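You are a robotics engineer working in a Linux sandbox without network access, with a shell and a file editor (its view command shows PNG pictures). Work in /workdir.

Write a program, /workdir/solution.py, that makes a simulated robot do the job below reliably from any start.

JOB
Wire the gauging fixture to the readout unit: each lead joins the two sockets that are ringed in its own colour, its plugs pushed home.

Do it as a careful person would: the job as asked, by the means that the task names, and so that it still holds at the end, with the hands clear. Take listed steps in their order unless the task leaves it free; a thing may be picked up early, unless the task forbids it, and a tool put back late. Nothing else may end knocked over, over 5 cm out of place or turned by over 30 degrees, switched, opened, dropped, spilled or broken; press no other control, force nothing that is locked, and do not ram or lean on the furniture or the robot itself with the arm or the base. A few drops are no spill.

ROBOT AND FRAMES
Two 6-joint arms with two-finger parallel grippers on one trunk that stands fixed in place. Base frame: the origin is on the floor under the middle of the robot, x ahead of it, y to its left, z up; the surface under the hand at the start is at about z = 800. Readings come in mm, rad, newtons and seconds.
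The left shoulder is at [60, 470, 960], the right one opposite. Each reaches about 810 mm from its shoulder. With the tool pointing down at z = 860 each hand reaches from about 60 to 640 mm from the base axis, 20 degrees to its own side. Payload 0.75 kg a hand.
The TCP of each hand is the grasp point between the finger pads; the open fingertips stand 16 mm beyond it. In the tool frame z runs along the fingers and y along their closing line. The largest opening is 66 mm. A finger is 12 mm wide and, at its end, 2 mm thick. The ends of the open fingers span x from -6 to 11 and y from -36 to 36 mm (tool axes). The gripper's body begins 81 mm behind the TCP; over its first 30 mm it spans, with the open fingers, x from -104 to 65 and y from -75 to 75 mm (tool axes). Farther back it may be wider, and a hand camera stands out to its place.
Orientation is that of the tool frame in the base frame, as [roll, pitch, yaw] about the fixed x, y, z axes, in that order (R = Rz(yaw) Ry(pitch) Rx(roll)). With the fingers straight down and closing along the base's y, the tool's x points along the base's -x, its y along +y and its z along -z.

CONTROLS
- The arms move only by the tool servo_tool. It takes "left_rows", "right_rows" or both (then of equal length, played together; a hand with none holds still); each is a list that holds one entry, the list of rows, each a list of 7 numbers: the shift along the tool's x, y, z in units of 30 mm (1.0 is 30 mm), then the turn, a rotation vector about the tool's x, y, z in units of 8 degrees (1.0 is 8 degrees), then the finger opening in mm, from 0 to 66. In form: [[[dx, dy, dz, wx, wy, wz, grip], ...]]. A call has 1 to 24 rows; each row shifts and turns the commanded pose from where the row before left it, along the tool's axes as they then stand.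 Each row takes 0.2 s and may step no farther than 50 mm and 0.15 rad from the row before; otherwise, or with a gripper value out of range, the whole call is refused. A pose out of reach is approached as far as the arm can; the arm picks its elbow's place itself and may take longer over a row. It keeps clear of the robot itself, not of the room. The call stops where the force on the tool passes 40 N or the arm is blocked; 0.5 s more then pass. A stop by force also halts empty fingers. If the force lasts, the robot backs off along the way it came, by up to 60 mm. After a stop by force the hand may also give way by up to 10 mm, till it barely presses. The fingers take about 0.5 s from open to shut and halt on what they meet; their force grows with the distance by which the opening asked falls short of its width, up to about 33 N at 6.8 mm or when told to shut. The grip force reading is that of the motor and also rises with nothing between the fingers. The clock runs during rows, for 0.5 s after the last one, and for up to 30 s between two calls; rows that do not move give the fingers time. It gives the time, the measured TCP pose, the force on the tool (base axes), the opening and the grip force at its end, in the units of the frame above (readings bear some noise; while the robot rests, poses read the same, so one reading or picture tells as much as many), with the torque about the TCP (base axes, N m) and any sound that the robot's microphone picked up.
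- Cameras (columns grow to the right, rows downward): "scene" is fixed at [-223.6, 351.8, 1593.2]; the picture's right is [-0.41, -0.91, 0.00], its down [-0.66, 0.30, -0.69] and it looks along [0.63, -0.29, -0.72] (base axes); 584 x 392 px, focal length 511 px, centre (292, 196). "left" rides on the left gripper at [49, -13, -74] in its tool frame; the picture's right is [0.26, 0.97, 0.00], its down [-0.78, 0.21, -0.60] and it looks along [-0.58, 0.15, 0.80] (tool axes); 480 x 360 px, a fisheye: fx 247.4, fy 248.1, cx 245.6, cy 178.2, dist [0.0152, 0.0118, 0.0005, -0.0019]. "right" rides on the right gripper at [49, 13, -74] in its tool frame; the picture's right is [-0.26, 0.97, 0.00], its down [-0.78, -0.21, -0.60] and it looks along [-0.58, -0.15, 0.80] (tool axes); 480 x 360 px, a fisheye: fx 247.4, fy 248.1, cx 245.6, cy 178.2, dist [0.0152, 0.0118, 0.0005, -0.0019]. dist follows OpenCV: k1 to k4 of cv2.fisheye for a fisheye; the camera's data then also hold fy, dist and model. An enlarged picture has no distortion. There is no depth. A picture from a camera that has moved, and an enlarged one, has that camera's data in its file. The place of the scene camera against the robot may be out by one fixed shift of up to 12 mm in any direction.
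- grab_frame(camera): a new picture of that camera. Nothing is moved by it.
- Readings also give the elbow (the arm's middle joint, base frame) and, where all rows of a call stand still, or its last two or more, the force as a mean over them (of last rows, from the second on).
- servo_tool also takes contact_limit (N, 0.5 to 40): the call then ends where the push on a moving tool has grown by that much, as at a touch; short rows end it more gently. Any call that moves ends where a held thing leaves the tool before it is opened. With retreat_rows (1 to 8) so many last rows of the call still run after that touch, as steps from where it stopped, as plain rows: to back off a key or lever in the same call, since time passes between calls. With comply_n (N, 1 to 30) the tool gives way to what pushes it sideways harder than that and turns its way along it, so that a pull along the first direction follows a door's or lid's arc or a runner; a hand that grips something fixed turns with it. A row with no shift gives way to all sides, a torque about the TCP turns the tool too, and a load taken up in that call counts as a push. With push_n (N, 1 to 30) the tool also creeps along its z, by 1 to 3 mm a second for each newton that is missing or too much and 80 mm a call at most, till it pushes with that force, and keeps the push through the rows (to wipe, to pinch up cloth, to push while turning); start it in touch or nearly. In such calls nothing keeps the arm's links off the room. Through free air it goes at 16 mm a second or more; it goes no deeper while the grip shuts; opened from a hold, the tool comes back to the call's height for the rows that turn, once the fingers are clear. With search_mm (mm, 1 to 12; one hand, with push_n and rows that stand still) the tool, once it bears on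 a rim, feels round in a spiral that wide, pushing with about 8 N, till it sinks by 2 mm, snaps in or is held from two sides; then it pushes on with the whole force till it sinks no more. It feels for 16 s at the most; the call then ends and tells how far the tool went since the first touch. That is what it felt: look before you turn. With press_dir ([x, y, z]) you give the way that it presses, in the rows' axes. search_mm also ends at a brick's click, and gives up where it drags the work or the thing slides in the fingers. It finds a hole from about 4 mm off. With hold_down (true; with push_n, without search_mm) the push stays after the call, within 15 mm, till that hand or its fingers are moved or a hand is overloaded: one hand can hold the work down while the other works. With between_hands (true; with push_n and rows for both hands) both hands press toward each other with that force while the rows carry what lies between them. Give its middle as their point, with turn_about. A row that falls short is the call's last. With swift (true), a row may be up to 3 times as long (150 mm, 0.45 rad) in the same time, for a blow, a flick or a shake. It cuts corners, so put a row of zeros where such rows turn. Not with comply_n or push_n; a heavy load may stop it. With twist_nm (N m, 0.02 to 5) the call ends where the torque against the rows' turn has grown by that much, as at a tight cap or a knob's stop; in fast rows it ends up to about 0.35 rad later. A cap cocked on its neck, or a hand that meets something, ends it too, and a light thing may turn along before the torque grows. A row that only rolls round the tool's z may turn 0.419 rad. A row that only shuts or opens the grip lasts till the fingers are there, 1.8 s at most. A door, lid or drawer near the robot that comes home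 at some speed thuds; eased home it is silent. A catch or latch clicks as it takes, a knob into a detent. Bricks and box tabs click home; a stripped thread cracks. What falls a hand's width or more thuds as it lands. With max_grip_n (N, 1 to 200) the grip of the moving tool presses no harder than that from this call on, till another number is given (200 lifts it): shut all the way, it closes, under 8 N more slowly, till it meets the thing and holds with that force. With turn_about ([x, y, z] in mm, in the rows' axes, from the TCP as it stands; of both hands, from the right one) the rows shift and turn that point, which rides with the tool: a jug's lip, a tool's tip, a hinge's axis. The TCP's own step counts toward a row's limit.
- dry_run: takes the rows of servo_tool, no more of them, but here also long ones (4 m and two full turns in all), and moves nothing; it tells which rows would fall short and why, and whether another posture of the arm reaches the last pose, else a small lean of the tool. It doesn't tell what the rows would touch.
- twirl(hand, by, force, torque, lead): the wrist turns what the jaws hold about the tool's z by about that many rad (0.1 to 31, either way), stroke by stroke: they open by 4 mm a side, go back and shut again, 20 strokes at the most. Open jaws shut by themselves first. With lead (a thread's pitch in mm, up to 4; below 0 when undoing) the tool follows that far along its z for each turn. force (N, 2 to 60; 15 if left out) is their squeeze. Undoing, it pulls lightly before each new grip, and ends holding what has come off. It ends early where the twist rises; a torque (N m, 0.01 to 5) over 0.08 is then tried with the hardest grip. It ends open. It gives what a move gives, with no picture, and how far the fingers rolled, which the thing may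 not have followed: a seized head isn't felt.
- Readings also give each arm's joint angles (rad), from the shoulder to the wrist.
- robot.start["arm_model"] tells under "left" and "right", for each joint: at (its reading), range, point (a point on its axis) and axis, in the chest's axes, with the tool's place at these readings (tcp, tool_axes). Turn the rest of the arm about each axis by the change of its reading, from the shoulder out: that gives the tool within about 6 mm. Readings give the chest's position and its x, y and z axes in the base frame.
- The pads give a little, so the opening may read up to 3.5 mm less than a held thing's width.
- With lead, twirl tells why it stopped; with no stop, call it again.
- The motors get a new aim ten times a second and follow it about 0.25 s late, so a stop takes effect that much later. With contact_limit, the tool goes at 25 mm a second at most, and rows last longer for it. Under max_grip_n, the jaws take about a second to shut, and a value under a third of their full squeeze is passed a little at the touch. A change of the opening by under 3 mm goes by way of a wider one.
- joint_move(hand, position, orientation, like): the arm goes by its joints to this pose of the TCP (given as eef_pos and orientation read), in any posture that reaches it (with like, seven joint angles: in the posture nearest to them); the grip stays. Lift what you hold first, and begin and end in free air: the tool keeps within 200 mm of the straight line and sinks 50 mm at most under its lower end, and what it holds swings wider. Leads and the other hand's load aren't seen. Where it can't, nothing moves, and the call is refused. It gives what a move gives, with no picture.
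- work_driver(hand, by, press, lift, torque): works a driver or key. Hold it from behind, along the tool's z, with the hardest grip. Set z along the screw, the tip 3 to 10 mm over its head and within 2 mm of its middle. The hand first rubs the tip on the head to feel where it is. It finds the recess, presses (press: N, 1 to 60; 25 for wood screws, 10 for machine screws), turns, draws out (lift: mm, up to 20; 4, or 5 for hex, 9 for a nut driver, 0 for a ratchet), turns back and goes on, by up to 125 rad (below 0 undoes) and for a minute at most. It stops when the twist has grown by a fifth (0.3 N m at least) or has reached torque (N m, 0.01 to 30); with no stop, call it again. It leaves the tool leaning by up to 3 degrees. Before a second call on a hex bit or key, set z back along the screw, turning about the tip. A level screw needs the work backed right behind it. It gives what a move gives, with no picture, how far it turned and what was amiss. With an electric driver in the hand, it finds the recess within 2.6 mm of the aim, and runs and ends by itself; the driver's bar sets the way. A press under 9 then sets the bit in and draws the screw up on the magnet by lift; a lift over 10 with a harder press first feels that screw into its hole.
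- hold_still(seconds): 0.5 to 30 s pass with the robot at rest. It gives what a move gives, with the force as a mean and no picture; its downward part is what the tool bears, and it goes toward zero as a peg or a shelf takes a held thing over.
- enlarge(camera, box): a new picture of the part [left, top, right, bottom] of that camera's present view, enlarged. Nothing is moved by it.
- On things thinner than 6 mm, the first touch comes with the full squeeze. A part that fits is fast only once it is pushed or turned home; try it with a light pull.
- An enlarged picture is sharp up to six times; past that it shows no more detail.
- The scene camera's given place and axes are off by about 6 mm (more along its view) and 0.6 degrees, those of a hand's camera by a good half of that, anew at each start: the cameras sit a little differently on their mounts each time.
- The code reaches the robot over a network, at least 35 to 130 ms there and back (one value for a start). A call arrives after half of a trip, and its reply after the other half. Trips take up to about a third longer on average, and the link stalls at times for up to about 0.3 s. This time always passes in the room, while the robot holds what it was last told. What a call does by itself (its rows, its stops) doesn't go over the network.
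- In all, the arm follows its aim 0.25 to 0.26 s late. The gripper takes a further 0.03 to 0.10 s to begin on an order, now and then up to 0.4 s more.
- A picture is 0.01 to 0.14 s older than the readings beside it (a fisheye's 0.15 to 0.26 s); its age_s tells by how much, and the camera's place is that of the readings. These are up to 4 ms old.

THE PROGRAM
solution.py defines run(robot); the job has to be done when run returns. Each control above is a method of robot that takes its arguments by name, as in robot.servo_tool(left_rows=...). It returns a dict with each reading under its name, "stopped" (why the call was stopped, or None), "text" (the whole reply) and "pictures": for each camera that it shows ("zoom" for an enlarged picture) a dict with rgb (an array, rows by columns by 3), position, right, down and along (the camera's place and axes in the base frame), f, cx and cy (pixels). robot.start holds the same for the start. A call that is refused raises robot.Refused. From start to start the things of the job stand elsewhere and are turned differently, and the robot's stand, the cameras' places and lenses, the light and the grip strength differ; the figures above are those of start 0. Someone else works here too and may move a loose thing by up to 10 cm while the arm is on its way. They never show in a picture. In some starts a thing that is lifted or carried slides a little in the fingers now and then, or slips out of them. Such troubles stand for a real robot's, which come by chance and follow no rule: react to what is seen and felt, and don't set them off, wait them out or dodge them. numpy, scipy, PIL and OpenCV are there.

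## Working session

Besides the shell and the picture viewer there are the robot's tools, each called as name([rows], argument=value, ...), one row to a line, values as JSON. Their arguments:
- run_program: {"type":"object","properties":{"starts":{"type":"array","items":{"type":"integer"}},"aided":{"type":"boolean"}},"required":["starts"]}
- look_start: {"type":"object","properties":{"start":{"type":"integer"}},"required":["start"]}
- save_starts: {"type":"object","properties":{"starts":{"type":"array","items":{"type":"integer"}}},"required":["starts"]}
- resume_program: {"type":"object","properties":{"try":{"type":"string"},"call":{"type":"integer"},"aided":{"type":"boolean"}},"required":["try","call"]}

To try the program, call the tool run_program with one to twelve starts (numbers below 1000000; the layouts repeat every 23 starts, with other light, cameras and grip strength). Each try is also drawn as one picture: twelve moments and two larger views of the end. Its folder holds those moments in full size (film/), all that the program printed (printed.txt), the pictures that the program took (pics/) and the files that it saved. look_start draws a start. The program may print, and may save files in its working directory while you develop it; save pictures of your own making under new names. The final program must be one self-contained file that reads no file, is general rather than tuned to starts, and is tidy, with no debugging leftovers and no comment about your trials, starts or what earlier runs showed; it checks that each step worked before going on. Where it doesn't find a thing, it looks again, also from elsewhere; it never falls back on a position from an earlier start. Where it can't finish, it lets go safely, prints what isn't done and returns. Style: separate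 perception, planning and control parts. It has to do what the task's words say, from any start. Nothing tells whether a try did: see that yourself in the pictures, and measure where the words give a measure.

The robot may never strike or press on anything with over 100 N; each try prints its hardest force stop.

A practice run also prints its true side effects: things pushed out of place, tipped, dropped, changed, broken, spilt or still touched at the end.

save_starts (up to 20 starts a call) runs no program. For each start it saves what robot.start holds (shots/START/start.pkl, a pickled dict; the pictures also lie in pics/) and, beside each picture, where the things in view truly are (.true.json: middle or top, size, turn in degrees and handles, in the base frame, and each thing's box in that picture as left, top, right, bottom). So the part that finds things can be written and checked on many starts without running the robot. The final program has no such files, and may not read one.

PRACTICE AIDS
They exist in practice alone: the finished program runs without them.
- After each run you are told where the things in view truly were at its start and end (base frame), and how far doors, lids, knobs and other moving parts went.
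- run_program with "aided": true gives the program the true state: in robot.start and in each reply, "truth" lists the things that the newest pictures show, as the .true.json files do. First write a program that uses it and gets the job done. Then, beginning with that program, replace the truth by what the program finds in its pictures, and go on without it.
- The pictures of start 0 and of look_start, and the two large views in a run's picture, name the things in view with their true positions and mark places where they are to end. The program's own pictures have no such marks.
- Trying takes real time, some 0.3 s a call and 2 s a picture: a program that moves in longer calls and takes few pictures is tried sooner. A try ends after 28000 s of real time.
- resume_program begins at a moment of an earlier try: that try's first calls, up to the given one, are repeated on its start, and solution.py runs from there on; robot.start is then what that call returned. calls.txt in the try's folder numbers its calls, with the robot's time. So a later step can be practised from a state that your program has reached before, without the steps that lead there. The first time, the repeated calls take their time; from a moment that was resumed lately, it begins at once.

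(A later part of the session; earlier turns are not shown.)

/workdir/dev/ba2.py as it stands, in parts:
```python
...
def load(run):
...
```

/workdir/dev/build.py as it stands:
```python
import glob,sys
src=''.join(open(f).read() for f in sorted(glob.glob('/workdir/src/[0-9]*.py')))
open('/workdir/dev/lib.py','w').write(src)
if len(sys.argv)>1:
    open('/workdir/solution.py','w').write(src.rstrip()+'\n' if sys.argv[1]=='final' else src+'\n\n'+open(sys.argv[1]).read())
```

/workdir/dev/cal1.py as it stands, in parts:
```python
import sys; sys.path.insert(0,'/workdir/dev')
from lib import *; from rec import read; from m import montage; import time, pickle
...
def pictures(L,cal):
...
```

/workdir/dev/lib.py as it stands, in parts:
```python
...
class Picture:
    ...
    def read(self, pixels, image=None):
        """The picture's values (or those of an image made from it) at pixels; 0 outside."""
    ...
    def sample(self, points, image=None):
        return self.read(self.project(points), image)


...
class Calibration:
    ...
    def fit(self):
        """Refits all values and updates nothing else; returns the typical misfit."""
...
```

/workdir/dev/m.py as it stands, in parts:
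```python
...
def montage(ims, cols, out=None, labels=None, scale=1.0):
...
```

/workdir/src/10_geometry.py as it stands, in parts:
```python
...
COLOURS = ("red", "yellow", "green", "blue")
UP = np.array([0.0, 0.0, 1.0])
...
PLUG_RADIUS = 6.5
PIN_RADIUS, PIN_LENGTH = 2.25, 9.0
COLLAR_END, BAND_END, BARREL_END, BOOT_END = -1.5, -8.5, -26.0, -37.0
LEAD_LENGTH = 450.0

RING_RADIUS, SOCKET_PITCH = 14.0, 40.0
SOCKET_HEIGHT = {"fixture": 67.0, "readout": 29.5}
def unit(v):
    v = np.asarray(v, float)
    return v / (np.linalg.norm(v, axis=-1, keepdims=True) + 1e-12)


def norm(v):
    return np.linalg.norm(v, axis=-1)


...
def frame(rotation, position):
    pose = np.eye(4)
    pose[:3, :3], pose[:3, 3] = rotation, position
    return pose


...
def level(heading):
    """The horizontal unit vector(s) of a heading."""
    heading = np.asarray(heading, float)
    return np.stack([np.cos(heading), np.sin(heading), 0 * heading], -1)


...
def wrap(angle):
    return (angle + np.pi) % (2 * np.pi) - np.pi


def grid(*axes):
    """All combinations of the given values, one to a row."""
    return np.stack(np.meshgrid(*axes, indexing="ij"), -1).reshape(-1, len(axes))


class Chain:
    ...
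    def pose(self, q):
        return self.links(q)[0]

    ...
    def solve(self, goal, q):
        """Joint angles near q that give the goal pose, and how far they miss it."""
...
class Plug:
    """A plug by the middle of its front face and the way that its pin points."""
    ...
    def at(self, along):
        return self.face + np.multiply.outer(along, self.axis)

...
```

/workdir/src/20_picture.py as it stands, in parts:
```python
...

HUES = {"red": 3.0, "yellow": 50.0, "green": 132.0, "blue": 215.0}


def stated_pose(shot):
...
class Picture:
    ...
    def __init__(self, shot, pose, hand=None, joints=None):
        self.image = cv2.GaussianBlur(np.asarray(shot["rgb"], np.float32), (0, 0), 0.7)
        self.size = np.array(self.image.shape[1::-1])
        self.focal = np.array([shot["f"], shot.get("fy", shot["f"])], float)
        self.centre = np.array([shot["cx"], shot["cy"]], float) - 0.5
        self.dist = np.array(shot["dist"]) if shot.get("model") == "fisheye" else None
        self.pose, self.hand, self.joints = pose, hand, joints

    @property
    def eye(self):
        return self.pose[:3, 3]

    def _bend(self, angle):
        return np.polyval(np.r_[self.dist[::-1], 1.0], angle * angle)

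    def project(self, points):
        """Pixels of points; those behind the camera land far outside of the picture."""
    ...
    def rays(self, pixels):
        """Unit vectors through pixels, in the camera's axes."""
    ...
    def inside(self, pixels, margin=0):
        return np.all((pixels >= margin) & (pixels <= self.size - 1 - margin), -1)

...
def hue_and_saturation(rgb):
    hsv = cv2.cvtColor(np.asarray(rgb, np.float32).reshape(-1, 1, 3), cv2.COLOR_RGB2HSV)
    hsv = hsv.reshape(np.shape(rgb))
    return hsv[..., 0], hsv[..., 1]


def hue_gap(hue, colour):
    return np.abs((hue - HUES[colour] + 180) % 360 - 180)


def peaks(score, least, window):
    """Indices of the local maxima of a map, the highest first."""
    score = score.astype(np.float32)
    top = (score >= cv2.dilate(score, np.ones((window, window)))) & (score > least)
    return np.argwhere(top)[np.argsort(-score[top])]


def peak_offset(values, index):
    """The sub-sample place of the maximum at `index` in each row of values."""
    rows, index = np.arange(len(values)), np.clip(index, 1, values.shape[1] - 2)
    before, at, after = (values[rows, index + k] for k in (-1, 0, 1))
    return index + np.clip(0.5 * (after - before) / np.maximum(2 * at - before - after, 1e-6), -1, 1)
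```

View /workdir/view/a.png

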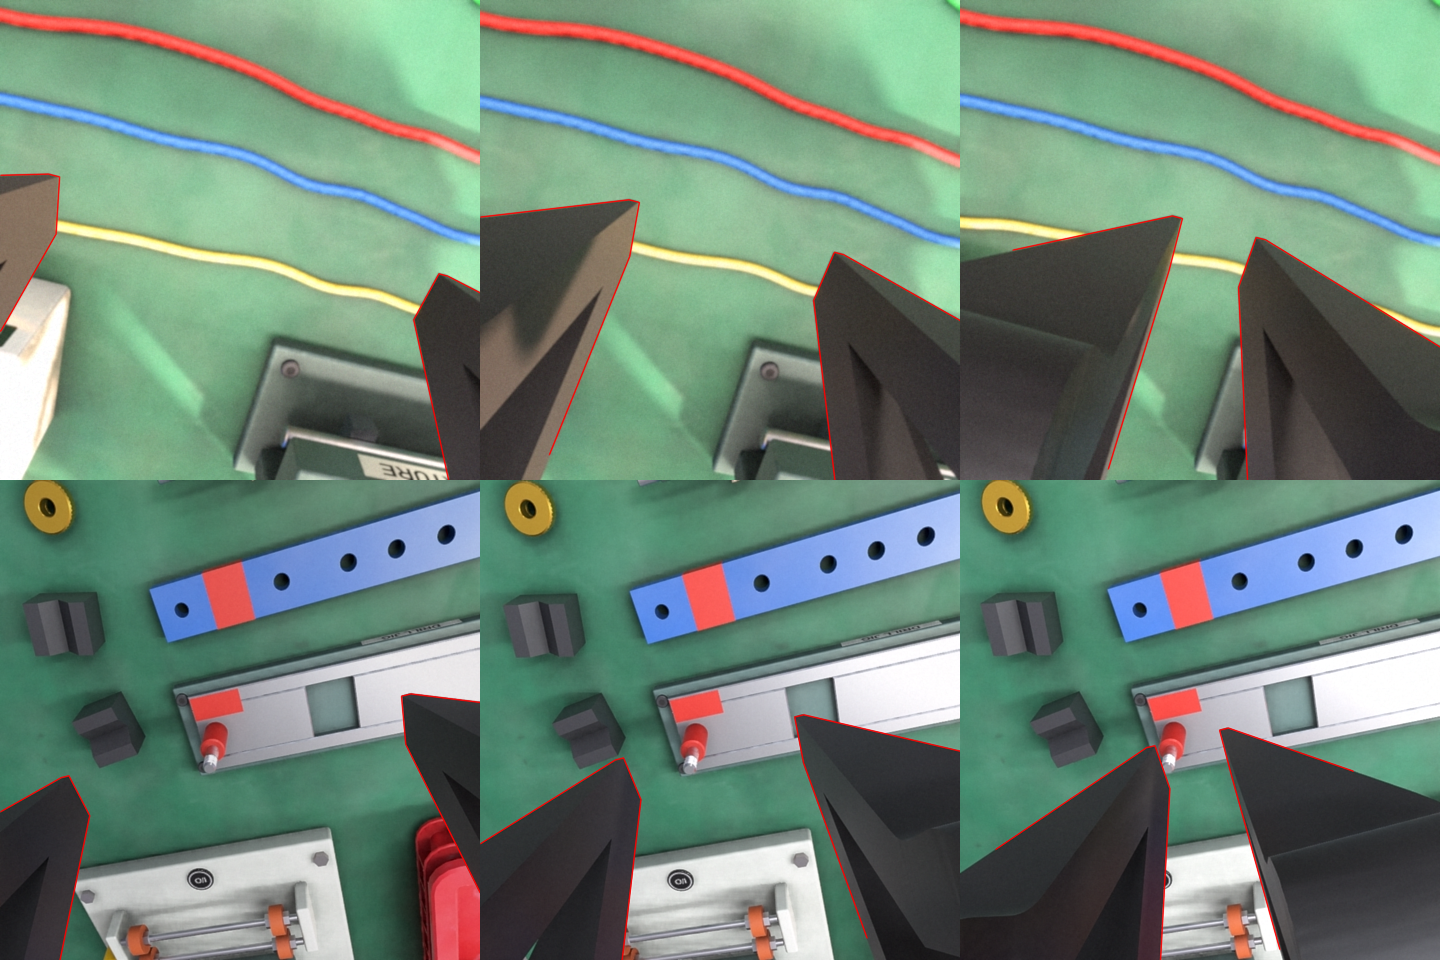

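```bash
cd /workdir; cat > /tmp/t.py <<'E'
import sys; sys.path.insert(0,'/workdir/dev')
from cal1 import *
cal=pickle.load(open('runs/005_start0/cal.pkl','rb')); L=read('runs/007_start0/log.pkl'); Ps=[P for P in pictures(L,cal) if P.hand and P.dist is None]
ims=[]
for P in Ps[5:7]:
    print(P.eye)
    s=0.05;a,b=np.meshgrid(np.arange(335,395,s),np.arange(280,304,s))
    im=P.sample(np.stack([b,a,a*0+807],-1))[...,::-1].astype(np.uint8).copy()
    for x in range(335,395,5): cv2.line(im,(int((x-335)/s),0),(int((x-335)/s),700),(255,255,255),1); cv2.putText(im,str(x),(int((x-335)/s),12),0,0.4,(0,255,255))
    for z in range(280,304,2): cv2.line(im,(0,int((z-280)/s)),(40,int((z-280)/s)),(255,255,255),1); cv2.putText(im,str(z),(0,int((z-280)/s)),0,0.4,(0,255,255))
    ims.append(im)
montage(ims,1,'view/a.png')
E
python3 /tmp/t.py
```

```text
[281.62 355.67 910.5 ]
[280.7  377.9  906.33]
```

View /workdir/view/a.png

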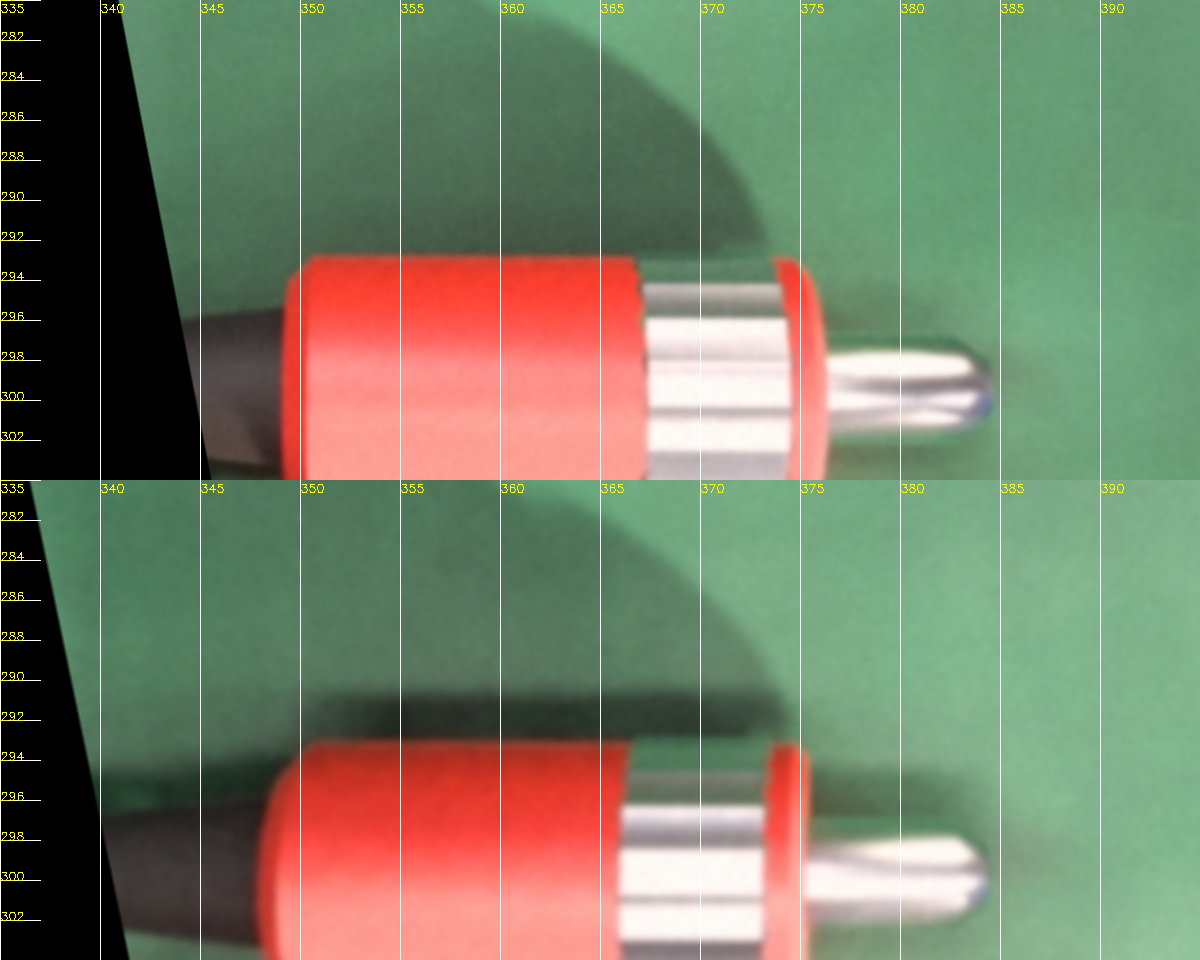

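```bash
cd /workdir; python3 - <<'E'
s=open('src/10_geometry.py').read()
s=s.replace("PIN_RADIUS, PIN_LENGTH = 2.25, 9.0","PIN_LENGTH = 9.0").replace("-1.5, -8.5, -26.0, -37.0","-2.0, -9.0, -26.0, -37.0")
s=s.replace('''RING_RADIUS, SOCKET''','''# The corners of a finger's tapering end, in the tool frame, with y counted from its pad.
FINGER_END = np.array([[7.5, 0, 15.7], [-2.5, 0, 15.7], [7.5, 1.7, 15.7], [-2.5, 1.7, 15.7],
                       [14.7, 3.5, -20], [-15.2, 3.5, -20], [14.7, 17.7, -20], [-15.2, 17.7, -20]])

RING_RADIUS, SOCKET''')
open('src/10_geometry.py','w').write(s)
s=open('src/20_picture.py').read()
s=s.replace('''HUES = {"red": 3.0, "yellow": 50.0, "green": 132.0, "blue": 215.0}
''','''HUES = {"red": 3.0, "yellow": 50.0, "green": 132.0, "blue": 215.0}
PLUG_CONTRAST = {"red": 0.3, "yellow": 0.15, "green": 0.12, "blue": 0.2}
''')
s=s.replace('''        self.pose, self.hand, self.joints = pose, hand, joints
''','''        self.pose, self.hand, self.joints = pose, hand, joints
        self.brightness = self.image.max(-1)
        red, green, blue = np.moveaxis(self.image, -1, 0)
        self.chroma = {"red": red - green, "yellow": np.minimum(red, green) - blue,
                       "green": green - (red + blue) / 2, "blue": blue - green}

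    def tint(self, colour):
        """How strongly each pixel has the colour, in light and shade alike."""
        return self.chroma[colour] / (self.brightness + 40)
''')
open('src/20_picture.py','w').write(s)
E
cat > src/24_plugs.py <<'E'
# ---------------------------------------------------------------- plugs

def plug_points(eye, face, axis, along, radius, turn):
    """Points on plugs; `turn` runs round each plug from the side that faces the eye."""
    face, axis = face[..., None, :], axis[..., None, :]
    side = unit(np.cross(axis, eye - face))
    near = np.cross(side, axis)
    out = np.cos(turn)[:, None] * near + np.sin(turn)[:, None] * side
    return face + along[:, None] * axis + radius[:, None] * out


def plug_likeness(picture, colour, face, axis):
    """Scores plug poses: a coloured barrel between a metal band and a black boot."""
    def look(image, along, radius, degrees):
        pattern = grid(along, [radius], np.radians(degrees)).T
        return picture.sample(plug_points(picture.eye, face, axis, *pattern), image)

    tint = picture.tint(colour)
    barrel = np.sort(look(tint, [-11.5, -17, -22.5], PLUG_RADIUS, [-42, 0, 42]), -1)
    flanks = look(tint, [-12, -17, -22], PLUG_RADIUS + 3, [-90, 90])
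    band = look(tint, [-7, -4.5], PLUG_RADIUS, [-25, 0, 25])
    inner = (barrel[..., :3].mean(-1) + barrel.mean(-1)) / 2
    outer = np.maximum(np.sort(flanks, -1)[..., :4].mean(-1), band.mean(-1))
    contrast = (inner - (outer + flanks.mean(-1) * 0.3) / 1.3) / PLUG_CONTRAST[colour]
    lit = look(picture.brightness, [-12, -22], PLUG_RADIUS, [-20, 20]).mean(-1)
    boot = np.sort(look(picture.brightness, [-29.5, -32, -34.5], 3.2, [-25, 25]), -1)[..., :4]
    dark = np.clip((1 - boot.mean(-1) / (lit + 1)) / 0.55, 0, 1.2)
    return np.tanh(np.maximum(contrast, 0) * 0.8) * dark


def plug_outline(eye, plug):
    """Pairs of points: on the borders of a plug's coloured parts, and 1 mm into those parts."""
    def far_side_unless(near, degrees):
        return degrees if near else [180 - d for d in degrees]

    ahead = (eye - plug.face) @ plug.axis
    rim = np.degrees(np.arccos(PLUG_RADIUS / norm(np.cross(eye - plug.face, plug.axis))))
    arc, corners = [-54, -36, -18, 0, 18, 36, 54], [-62, -48, 48, 62]
    marks = [(s, PLUG_RADIUS, d, 0, -1) for s in np.arange(-23.5, -10, 1.9) for d in (-rim, rim)]
    marks += [(BAND_END, PLUG_RADIUS, d, -1, 0) for d in arc]
    marks += [(COLLAR_END, PLUG_RADIUS, d, 1, 0) for d in arc]
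    marks += [(-0.1, PLUG_RADIUS - 0.3, d, -1, 0) for d in far_side_unless(ahead < 0, corners)]
    if ahead > BARREL_END:
        marks += [(BARREL_END + 0.1, PLUG_RADIUS - 1, d, 1, 0) for d in arc]
    along, radius, degrees, step_along, step_out = np.array(marks).T
    place = (eye, plug.face, plug.axis)
    return (plug_points(*place, along, radius, np.radians(degrees)),
            plug_points(*place, along + step_along, radius + step_out, np.radians(degrees)))


def outline_edges(picture, plug, reach):
    """The colour edges near a plug's outline: pixels, inward normals, pixels per mm, validity."""
    edge, inner = (picture.project(points) for points in plug_outline(picture.eye, plug))
    normals = unit(inner - edge)
    scale = picture.focal[0] / norm(plug.face - picture.eye)
    span = max(reach * scale, 1.5) + 1.5
    steps = np.linspace(-span, span, 2 * int(2 * span) + 1)
    profile = picture.read(edge[:, None] + steps[:, None] * normals[:, None], picture.chroma[plug.colour])
    rise = profile[:, 4:] - profile[:, :-4]
    index = (rise * (1 - 0.4 * (steps[2:-2] / span) ** 2)).argmax(1)
    offset = steps[2] + peak_offset(rise, index) * (steps[1] - steps[0])
    valid = (rise.max(1) > 6) & (index > 0) & (index < rise.shape[1] - 1) & picture.inside(edge, span)
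    return edge + offset[:, None] * normals, normals, scale, valid


def fit_plug(picture, start, expected, up, spreads):
    """Fits a plug's outline to a picture, beginning at `start`.

    `spreads` tell how far it may be from `expected`: along its axis, sideways and toward `up`
    (mm), and turned sideways and upward (rad). The score is the share of edges that fit.
    """
    side = unit(np.cross(up, expected.axis))
    basis = np.array([expected.axis, side, np.cross(expected.axis, side)])
    middle, spreads = BARREL_END / 2, np.array(spreads, float)

    def plug_of(values):
        axis = unit(expected.axis + np.tan(values[3:]) @ basis[1:])
        return Plug(start.colour, expected.at(middle) + values[:3] @ basis - middle * axis, axis)

    def misfits(values, edges, normals):
        outline = plug_outline(picture.eye, plug_of(values), facing)[0]
        return ((picture.project(outline) - edges) * normals).sum(1)

    turned = basis @ start.axis
    values = np.r_[basis @ (start.at(middle) - expected.at(middle)), np.arctan2(turned[1:], turned[0])]
    facing = (picture.eye - start.face) @ start.axis
    for reach in (2.5, 1.6, 1.0, 0.7):
        edges, normals, scale, valid = outline_edges(picture, plug_of(values), facing, reach)
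        noise = 0.3 + 0.15 * scale
        for _ in range(3):
            base = misfits(values, edges, normals)
            slopes = np.array([(misfits(values + step, edges, normals) - base) * 1e3
                               for step in np.eye(5) * 1e-3]).T
            weights = valid / (1 + (base / (0.3 + 0.3 * reach * scale)) ** 2) ** 2 / noise ** 2
            normal = slopes.T @ (slopes * weights[:, None]) + np.diag(spreads ** -2)
            values = values - np.linalg.solve(normal, slopes.T @ (weights * base) + values / spreads ** 2)
    plug = plug_of(values)
    plug.score = float(np.mean(valid & (np.abs(misfits(values, edges, normals)) < 0.5 + 0.35 * scale)))
    return plug


def find_lying_plugs(picture, table_z, colours=COLOURS):
    """The plugs that a picture shows lying on the table."""
    height = table_z + PLUG_RADIUS
    xs, ys = (picture.eye[k] + np.arange(-330, 330, 1.5) for k in (0, 1))
    places = grid(xs, ys, [height]).reshape(len(xs), len(ys), 3)
    pixels = picture.project(places)
    seen = picture.inside(pixels, 2) & (norm(places - picture.eye) < 1.8 * (picture.eye[2] - height))
    trials = grid(*[np.arange(-4, 4.1, 2)] * 2, np.radians(np.arange(0, 360, 10)))
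    small, large = (cv2.getStructuringElement(cv2.MORPH_ELLIPSE, (n, n)) for n in (5, 15))
    plugs = []
    for colour in colours:
        tint = picture.read(pixels, picture.tint(colour))
        blobs = cv2.erode(tint, small) - cv2.morphologyEx(tint, cv2.MORPH_OPEN, large)
        for row, column in peaks(cv2.blur(blobs * seen, (3, 3)), 0.25 * PLUG_CONTRAST[colour], 9)[:14]:
            axes = level(trials[:, 2])
            faces = places[row, column] + trials * [1, 1, 0] + 17.5 * axes
            likeness = plug_likeness(picture, colour, faces, axes)
            if likeness.max() < 0.3:
                continue
            guess = Plug(colour, faces[likeness.argmax()], axes[likeness.argmax()])
            plug = fit_plug(picture, guess, guess, UP, [5, 5, 0.4, 0.3, 0.02])
            hue = hue_and_saturation(picture.sample(plug.at(np.array([-13.0, -22]))).mean(0))[0]
            plug.score *= min(1.0, float(plug_likeness(picture, colour, plug.face, plug.axis)) / 0.6)
            if plug.score > 0.4 and hue_gap(hue, colour) < 30:
                plugs.append(plug)
    plugs.sort(key=lambda plug: -plug.score)
    return [plug for k, plug in enumerate(plugs)
            if all(norm(plug.at(-17) - other.at(-17)) > 10 for other in plugs[:k])]


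# ---------------------------------------------------------------- fingers

def finger_corners(width, side):
    return (FINGER_END + [0, width / 2, 0]) * [1, side, 1]


def sight_fingers(picture, width):
    """Finds the fingers' outline in a picture whose pose is given in the tool frame.

    Gives points on the fingers and, for each, the normal of the plane of sight that holds it.
    """
    points, ahead, outward = [], [], []
    for side in (-1, 1):
        corners = finger_corners(width, side)
        pixels = picture.project(corners)
        hull = cv2.convexHull(pixels.astype(np.float32), returnPoints=False)[:, 0]
        for a, b in zip(hull, np.roll(hull, -1)):
            line = corners[b] - corners[a]
            if min(a, b) < 4 and norm(line) > 5:
                normal = unit(pixels[b] - pixels[a]) @ [[0, -1], [1, 0]]
                for share in np.linspace(0.08, 0.92, 14):
                    if (corners[a] + share * line)[2] > -8:
                        points.append(corners[a] + share * line)
                        ahead.append(points[-1] + unit(line))
                        outward.append(normal * np.sign(normal @ (pixels[a] - pixels.mean(0))))
    points, ahead, outward = np.array(points), np.array(ahead), np.array(outward)
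    light = np.log(picture.image[..., 1] + 20)

    shift = np.zeros(3)
    for step, count in ((1.5, 8), (0.5, 3)):
        steps = np.arange(-count, count + 1) * step
        shifts = shift + grid(steps, steps, steps * 1.4) @ picture.pose[:3, :3].T
        pixels = picture.project(points + shifts[:, None])
        gap = outward * step * 5
        rise = picture.read(pixels + gap, light) - picture.read(pixels - gap, light)
        shift = shifts[(np.clip(rise, -0.5, 0.6) * picture.inside(pixels, 9)).sum(1).argmax()]

    pixels, steps = picture.project(points + shift), np.arange(-6, 6.1, 0.5)
    profile = picture.read(pixels[:, None] + steps[:, None] * outward[:, None])[..., 1]
    rise = profile[:, 4:] - profile[:, :-4]
    found = (rise.max(1) > 15) & picture.inside(pixels, 8)
    edges = pixels + (steps[2] + 0.5 * peak_offset(rise, rise.argmax(1)))[:, None] * outward
    along = edges + picture.project(ahead + shift) - pixels
    return points[found], unit(np.cross(picture.rays(edges), picture.rays(along)))[found]


E
python3 - <<'E'
s=open('/workdir/src/24_plugs.py').read()
s=s.replace('''def plug_outline(eye, plug):
    """Pairs of points: on the borders of a plug's coloured parts, and 1 mm into those parts."""''','''def plug_outline(eye, plug, ahead):
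    """Pairs of points: on the borders of a plug's coloured parts, and 1 mm into those parts.

    `ahead` is how far the eye lies ahead of the plug's face, which decides what borders show.
    """''').replace("    ahead = (eye - plug.face) @ plug.axis\n    rim","    rim")
s=s.replace("def outline_edges(picture, plug, reach)","def outline_edges(picture, plug, ahead, reach)").replace("in plug_outline(picture.eye, plug))","in plug_outline(picture.eye, plug, ahead))").replace("facing","ahead")
open('/workdir/src/24_plugs.py','w').write(s)
E
python3 dev/build.py; cat > dev/pl1.py <<'E'
import sys; sys.path.insert(0,'/workdir/dev')
from cal1 import *
run=sys.argv[1]
cal=pickle.load(open(run+'/cal.pkl','rb')); L=read(run+'/log.pkl'); Ps=pictures(L,cal)
T={}
for P in Ps:
    for t in P.truth:
        if 'plug' in t['name']: T[(t['name'].split()[0],t['centre'][1]>100)]=t
R={};t0=time.time();bad=0
for P in Ps:
    for p in find_lying_plugs(P,cal.table_z):
        t=T[(p.colour,p.face[1]>100)]; e=p.at(-14)-t['centre']; dy=np.degrees(wrap(np.arctan2(p.axis[1],p.axis[0])-np.radians(t['yaw']+90)))
        if norm(e)>15 or abs(dy)>10: print('BAD',P.n,p,dy); continue
        R.setdefault((P.hand,p.colour,bool(p.face[1]>100)),[]).append([*e,dy,p.score])
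print((time.time()-t0)/len(Ps))
for k,v in sorted(R.items()): print(k,len(v),np.mean(v,0),np.std(v,0))
E
(python3 dev/pl1.py runs/005_start0 > /tmp/a 2>&1 & python3 dev/pl1.py runs/005_start23 >/tmp/b 2>&1; wait); cat /tmp/a /tmp/b
```

```text
BAD 7 Plug(colour='blue', face=array([ 328.5 , -144.2 ,  807.02]), axis=array([ 0.19, -0.98,  0.  ]), score=0.4117647058823529) 11.01878649958439
BAD 22 Plug(colour='red', face=array([ 286.62, -136.71,  807.02]), axis=array([-0.76, -0.65, -0.  ]), score=0.4167293567283481) -49.7101521890398
BAD 40 Plug(colour='blue', face=array([ 321.66, -142.18,  807.06]), axis=array([-0.27, -0.96,  0.  ]), score=0.47025320576686486) -15.503611556555448
BAD 40 Plug(colour='yellow', face=array([425.05,  32.35, 806.97]), axis=array([ 0.96, -0.27, -0.  ]), score=0.4411764705882353) 73.27186159577985
BAD 40 Plug(colour='yellow', face=array([404.27,  10.07, 806.98]), axis=array([-0.92, -0.39, -0.  ]), score=0.4146341463414634) -67.92684463909279
BAD 46 Plug(colour='blue', face=array([ 322.03, -143.54,  807.04]), axis=array([-0.26, -0.97,  0.  ]), score=0.4411764705882353) -15.178625773803363
BAD 46 Plug(colour='yellow', face=array([401.75,  17.25, 806.98]), axis=array([-0.91, -0.4 , -0.  ]), score=0.4033414571265864) -67.15517353076324
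BAD 52 Plug(colour='green', face=array([480.92, 180.5 , 807.  ]), axis=array([ 0.04,  1.  , -0.  ]), score=0.4411764705882353) -2.041178606517734
BAD 52 Plug(colour='blue', face=array([ 319.96, -143.17,  807.02]), axis=array([-0.35, -0.94,  0.  ]), score=0.4411764705882353) -20.41349623790751
BAD 52 Plug(colour='red', face=array([ 302.72, -138.62,  807.03]), axis=array([ 0.37, -0.93,  0.  ]), score=0.4117647058823529) 21.522794237000216
BAD 67 Plug(colour='red', face=array([294.3 , 373.13, 807.03]), axis=array([-0.26,  0.97,  0.  ]), score=0.4117647058823529) 14.812990714589786
BAD 67 Plug(colour='green', face=array([262.05, 408.54, 806.99]), axis=array([ 0.3 ,  0.95, -0.  ]), score=0.4117647058823529) -17.640179139388184
BAD 85 Plug(colour='red', face=array([291.72, 338.06, 807.  ]), axis=array([-0.48, -0.88, -0.  ]), score=0.43902439024390244) 151.32204386472398
BAD 124 Plug(colour='red', face=array([ 284.7 , -130.1 ,  807.01]), axis=array([-0.88, -0.47, -0.  ]), score=0.4117647058823529) -61.717986969604105
BAD 127 Plug(colour='blue', face=array([ 318.37, -141.45,  807.02]), axis=array([-0.38, -0.93, -0.  ]), score=0.4117647058823529) -22.045878719052006
BAD 141 Plug(colour='green', face=array([562.41, -78.9 , 807.01]), axis=array([-0.01, -1.  , -0.  ]), score=0.6030578151637433) -0.3384607943354876
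BAD 141 Plug(colour='green', face=array([563.23,  35.65, 807.02]), axis=array([0.02, 1.  , 0.  ]), score=0.587152266034893) 179.07036678045253
BAD 144 Plug(colour='green', face=array([ 386.12, -309.6 ,  807.04]), axis=array([-1.  ,  0.09,  0.  ]), score=0.4878048780487805) -94.92486525584837
BAD 150 Plug(colour='green', face=array([556.52, -83.7 , 806.99]), axis=array([-0.2 , -0.98, -0.  ]), score=0.4161768859507991) -11.586311069078809
BAD 153 Plug(colour='yellow', face=array([ 419.71, -112.23,  807.02]), axis=array([-0.32, -0.95,  0.  ]), score=0.6176470588235294) -19.457321603276725
BAD 153 Plug(colour='blue', face=array([393.51,  14.2 , 807.02]), axis=array([-0.93,  0.37,  0.  ]), score=0.4634146341463415) -111.60558986085172
BAD 153 Plug(colour='blue', face=array([ 320.4 , -142.84,  807.03]), axis=array([-0.29, -0.96,  0.  ]), score=0.4411764705882353) -16.8055442540043
BAD 153 Plug(colour='green', face=array([389.55, -76.98, 806.99]), axis=array([-0.99,  0.13, -0.  ]), score=0.4146341463414634) -97.2717888294855
BAD 153 Plug(colour='red', face=array([394.61, -56.61, 806.98]), axis=array([-0.97, -0.24, -0.  ]), score=0.40305600902898525) -75.84321481532211
BAD 156 Plug(colour='yellow', face=array([ 418.64, -112.44,  807.06]), axis=array([-0.37, -0.93,  0.  ]), score=0.4411764705882353) -22.87648517224599
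BAD 165 Plug(colour='green', face=array([564.08,  41.21, 807.06]), axis=array([-0.01,  1.  ,  0.  ]), score=0.4139694074789683) -179.34106610570706
BAD 168 Plug(colour='blue', face=array([ 326.12, -108.01,  807.04]), axis=array([ 0.02,  1.  , -0.  ]), score=0.5609756097560976) 178.7120017375867
BAD 168 Plug(colour='red', face=array([ 296.98, -100.33,  807.04]), axis=array([ 0.01,  1.  , -0.  ]), score=0.43902439024390244) 179.61522772957315
BAD 171 Plug(colour='blue', face=array([407.75,  45.65, 807.02]), axis=array([-0.73,  0.68,  0.  ]), score=0.41619157966445475) -133.05075603396813
BAD 186 Plug(colour='yellow', face=array([349.56, -96.7 , 806.97]), axis=array([-0.96, -0.26, -0.  ]), score=0.4146341463414634) -75.67470224773298
BAD 192 Plug(colour='yellow', face=array([351.14, -98.51, 807.04]), axis=array([-0.9 , -0.43,  0.  ]), score=0.4878048780487805) -65.69131340551698
BAD 195 Plug(colour='green', face=array([246.63, -67.72, 807.02]), axis=array([-0.13, -0.99, -0.  ]), score=0.4411764705882353) -7.418224381373235
BAD 198 Plug(colour='green', face=array([238.36,  49.63, 806.95]), axis=array([-0.03, -1.  , -0.01]), score=0.4634146341463415) -1.9316110077166013
BAD 198 Plug(colour='green', face=array([ 421.29, -227.64,  807.01]), axis=array([ 0.37, -0.93, -0.  ]), score=0.4117647058823529) 21.553776784512873
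BAD 198 Plug(colour='green', face=array([558.89,  37.2 , 807.01]), axis=array([-0.13,  0.99,  0.  ]), score=0.4063183770460241) -172.31429025861337
BAD 201 Plug(colour='green', face=array([562.13, -73.06, 807.  ]), axis=array([ 0.03, -1.  ,  0.  ]), score=0.44208290131111466) 1.61789026147488
BAD 210 Plug(colour='blue', face=array([ 326.19, -108.8 ,  807.02]), axis=array([-0.01,  1.  , -0.  ]), score=0.5609756097560976) -179.35897772578986
BAD 219 Plug(colour='green', face=array([562.98,  42.2 , 807.05]), axis=array([-0.07,  1.  , -0.  ]), score=0.5766366042342841) -176.02333942934163
BAD 222 Plug(colour='yellow', face=array([411.37,  86.49, 807.06]), axis=array([-0.81,  0.59,  0.  ]), score=0.43902439024390244) -127.10068431129181
BAD 252 Plug(colour='yellow', face=array([353.74, -92.5 , 807.03]), axis=array([-1.  ,  0.07,  0.  ]), score=0.4117647058823529) -95.12722681534268
BAD 255 Plug(colour='yellow', face=array([350.73, -98.84, 807.04]), axis=array([-0.93, -0.37,  0.  ]), score=0.4878048780487805) -69.20465022495206
BAD 258 Plug(colour='red', face=array([ 294.73, -105.4 ,  807.06]), axis=array([-0.16,  0.99,  0.  ]), score=0.5349253906923183) -170.74500682103545
BAD 264 Plug(colour='red', face=array([ 297.21, -104.38,  806.95]), axis=array([ 0.,  1., -0.]), score=0.5588235294117647) 179.8655122481268
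BAD 264 Plug(colour='green', face=array([253.47, -77.98, 806.99]), axis=array([-0.05,  1.  , -0.  ]), score=0.5294117647058824) -177.36400094398837
0.5888182083765666
('left', 'blue', False) 6 [ 4.54 -1.12  1.04 -1.86  0.61] [0.36 0.3  0.02 2.92 0.09]
('left', 'green', False) 2 [ 6.03 -1.25  1.06  0.48  0.81] [0.06 0.03 0.01 0.57 0.04]
('left', 'green', True) 3 [ 7.72 -2.8   1.03  2.67  0.64] [1.23 0.58 0.01 1.67 0.17]
('left', 'red', False) 3 [ 4.66 -1.13  1.06 -1.36  0.7 ] [0.07 0.17 0.   1.51 0.07]
('left', 'red', True) 3 [ 6.84 -2.69  1.03  1.94  0.59] [0.54 0.58 0.01 2.24 0.11]
('left', 'yellow', False) 5 [ 4.41 -0.9   1.01  0.12  0.51] [1.3  0.57 0.01 1.17 0.03]
('right', 'blue', False) 17 [ 4.92 -1.37  1.06 -0.8   0.82] [0.37 0.35 0.03 2.19 0.15]
('right', 'green', False) 6 [ 6.12 -1.76  1.05 -0.3   0.82] [0.21 0.18 0.03 0.94 0.09]
('right', 'red', False) 18 [ 4.97 -1.18  1.06 -1.2   0.86] [0.67 0.43 0.03 2.32 0.12]
('right', 'red', True) 1 [ 7.66 -4.89  1.03  9.21  0.47] [0. 0. 0. 0. 0.]
('right', 'yellow', False) 15 [ 5.05 -1.41  1.03  0.39  0.59] [0.81 0.92 0.02 3.07 0.09]
BAD 4 Plug(colour='red', face=array([ 293.58, -137.89,  806.96]), axis=array([-0.24, -0.97, -0.  ]), score=0.4411764705882353) -14.139764683096756
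BAD 4 Plug(colour='green', face=array([ 247.3 , -109.98,  806.95]), axis=array([-0.54, -0.84, -0.  ]), score=0.4407747586568197) -32.6050472888197
BAD 7 Plug(colour='yellow', face=array([ 422.57, -114.87,  806.98]), axis=array([-0.09, -1.  , -0.  ]), score=0.4495598638758941) -6.406579031419421
BAD 13 Plug(colour='green', face=array([229.  , 109.34, 806.96]), axis=array([-0.8, -0.6,  0. ]), score=0.4117647058823529) 126.69830544808494
BAD 22 Plug(colour='red', face=array([ 310.43, -130.77,  806.98]), axis=array([ 0.92, -0.39,  0.  ]), score=0.5) 67.19369294158457
BAD 37 Plug(colour='red', face=array([ 292.26, -137.83,  806.99]), axis=array([-0.31, -0.95,  0.  ]), score=0.4117647058823529) -18.176865564514497
BAD 40 Plug(colour='blue', face=array([327.76, 337.34, 807.04]), axis=array([-0.04, -1.  ,  0.  ]), score=0.5365853658536586) 177.76865700162554
BAD 40 Plug(colour='blue', face=array([ 321.87, -143.83,  806.99]), axis=array([-0.26, -0.97,  0.  ]), score=0.41618192897123446) -14.996179608059375
BAD 43 Plug(colour='blue', face=array([399.87, -25.22, 806.95]), axis=array([-0.87, -0.49, -0.  ]), score=0.40647159262401306) -60.53694451338766
BAD 46 Plug(colour='red', face=array([415.55, -26.97, 807.02]), axis=array([0.11, 0.99, 0.  ]), score=0.42308545694118593) 173.73776033814454
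BAD 52 Plug(colour='blue', face=array([ 307.32, -123.56,  806.98]), axis=array([-0.95,  0.32, -0.  ]), score=0.4634146341463415) -108.62237982368687
BAD 58 Plug(colour='green', face=array([300.45, 189.13, 807.01]), axis=array([-0.99, -0.11,  0.  ]), score=0.5) 96.27658770879799
BAD 112 Plug(colour='blue', face=array([242.48, 135.81, 806.93]), axis=array([ 1. , -0.1, -0. ]), score=0.4878048780487805) -95.68624491590012
BAD 136 Plug(colour='green', face=array([309.43, 337.56, 807.06]), axis=array([ 0.94, -0.34,  0.01]), score=0.4634146341463415) -109.64739088467142
BAD 144 Plug(colour='green', face=array([ 376.76, -308.67,  806.96]), axis=array([-1.  ,  0.08, -0.  ]), score=0.4146341463414634) -94.81212957365075
BAD 153 Plug(colour='yellow', face=array([ 420.96, -112.35,  807.  ]), axis=array([-0.23, -0.97,  0.  ]), score=0.4411764705882353) -14.353788711927079
BAD 156 Plug(colour='yellow', face=array([ 425.49, -112.53,  806.93]), axis=array([ 0.1 , -0.99, -0.  ]), score=0.7058823529411765) 4.985806037749776
BAD 168 Plug(colour='yellow', face=array([406.1 ,  74.22, 806.92]), axis=array([-0.82,  0.57, -0.  ]), score=0.43902439024390244) -125.77088389791051
BAD 183 Plug(colour='green', face=array([253.91, -78.5 , 806.89]), axis=array([-0.,  1., -0.]), score=0.6470588235294118) -179.80465021716097
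BAD 192 Plug(colour='green', face=array([254.5 , -79.95, 807.02]), axis=array([-0.01,  1.  ,  0.  ]), score=0.7058823529411765) -179.57931462051792
BAD 198 Plug(colour='green', face=array([563.38,  37.31, 806.94]), axis=array([-0.01,  1.  ,  0.  ]), score=0.4684439184618932) -179.397889411994
BAD 201 Plug(colour='red', face=array([ 294.21, -103.29,  806.97]), axis=array([-0.2 ,  0.98, -0.  ]), score=0.43902439024390244) -168.35813355726523
BAD 210 Plug(colour='blue', face=array([ 327.44, -107.89,  806.98]), axis=array([ 0.02,  1.  , -0.  ]), score=0.5609756097560976) 179.04537868156106
BAD 216 Plug(colour='blue', face=array([ 326.63, -110.  ,  806.99]), axis=array([ 0.02,  1.  , -0.  ]), score=0.6764705882352942) 179.085312887516
BAD 216 Plug(colour='green', face=array([253.93, -78.21, 807.02]), axis=array([-0.02,  1.  ,  0.  ]), score=0.5588235294117647) -178.9677821557159
BAD 255 Plug(colour='blue', face=array([ 324.23, -110.99,  806.96]), axis=array([-0.19,  0.98, -0.  ]), score=0.5) -169.09371657558452
BAD 267 Plug(colour='green', face=array([253.83, -78.49, 806.99]), axis=array([-0.05,  1.  ,  0.  ]), score=0.644414982959336) -177.08012281907853
BAD 267 Plug(colour='yellow', face=array([373.26, -78.59, 806.94]), axis=array([ 0.2 ,  0.98, -0.  ]), score=0.47058823529411764) 167.26203151283624
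0.5693594455718994
('left', 'blue', False) 6 [ 5.23 -1.    1.   -0.84  0.56] [0.44 0.55 0.02 4.35 0.1 ]
('left', 'blue', True) 6 [ 8.71 -3.68  1.01 -1.26  0.64] [0.55 0.52 0.02 2.31 0.1 ]
('left', 'green', False) 6 [ 5.6  -1.16  0.95 -2.74  0.77] [0.27 0.54 0.03 1.27 0.13]
('left', 'green', True) 2 [ 8.96 -2.6   0.99 -0.44  0.58] [0.05 0.03 0.01 1.27 0.06]
('left', 'red', False) 10 [ 5.51 -0.45  0.99 -1.07  0.6 ] [0.34 0.56 0.01 4.04 0.06]
('left', 'red', True) 9 [ 8.68 -3.56  1.01 -0.12  0.75] [0.32 0.42 0.02 1.53 0.11]
('left', 'yellow', False) 2 [ 5.21 -2.05  0.98 -0.81  0.5 ] [0.54 0.3  0.   0.5  0.03]
('left', 'yellow', True) 1 [ 9.48 -3.92  0.98 -3.03  0.47] [0. 0. 0. 0. 0.]
('right', 'blue', False) 11 [ 5.67 -1.65  1.   -1.28  0.71] [0.47 0.36 0.04 1.18 0.17]
('right', 'green', False) 7 [ 6.57 -1.75  0.97  0.56  0.82] [0.34 0.45 0.03 1.04 0.09]
('right', 'red', False) 17 [ 5.88 -1.98  1.02 -0.81  0.79] [0.46 2.46 0.03 2.49 0.16]
('right', 'red', True) 1 [ 9.57 -6.24  1.02 -1.12  0.65] [0. 0. 0. 0. 0.]
('right', 'yellow', False) 6 [ 5.45 -2.59  0.98  0.25  0.6 ] [1.34 0.52 0.01 2.4  0.07]
```

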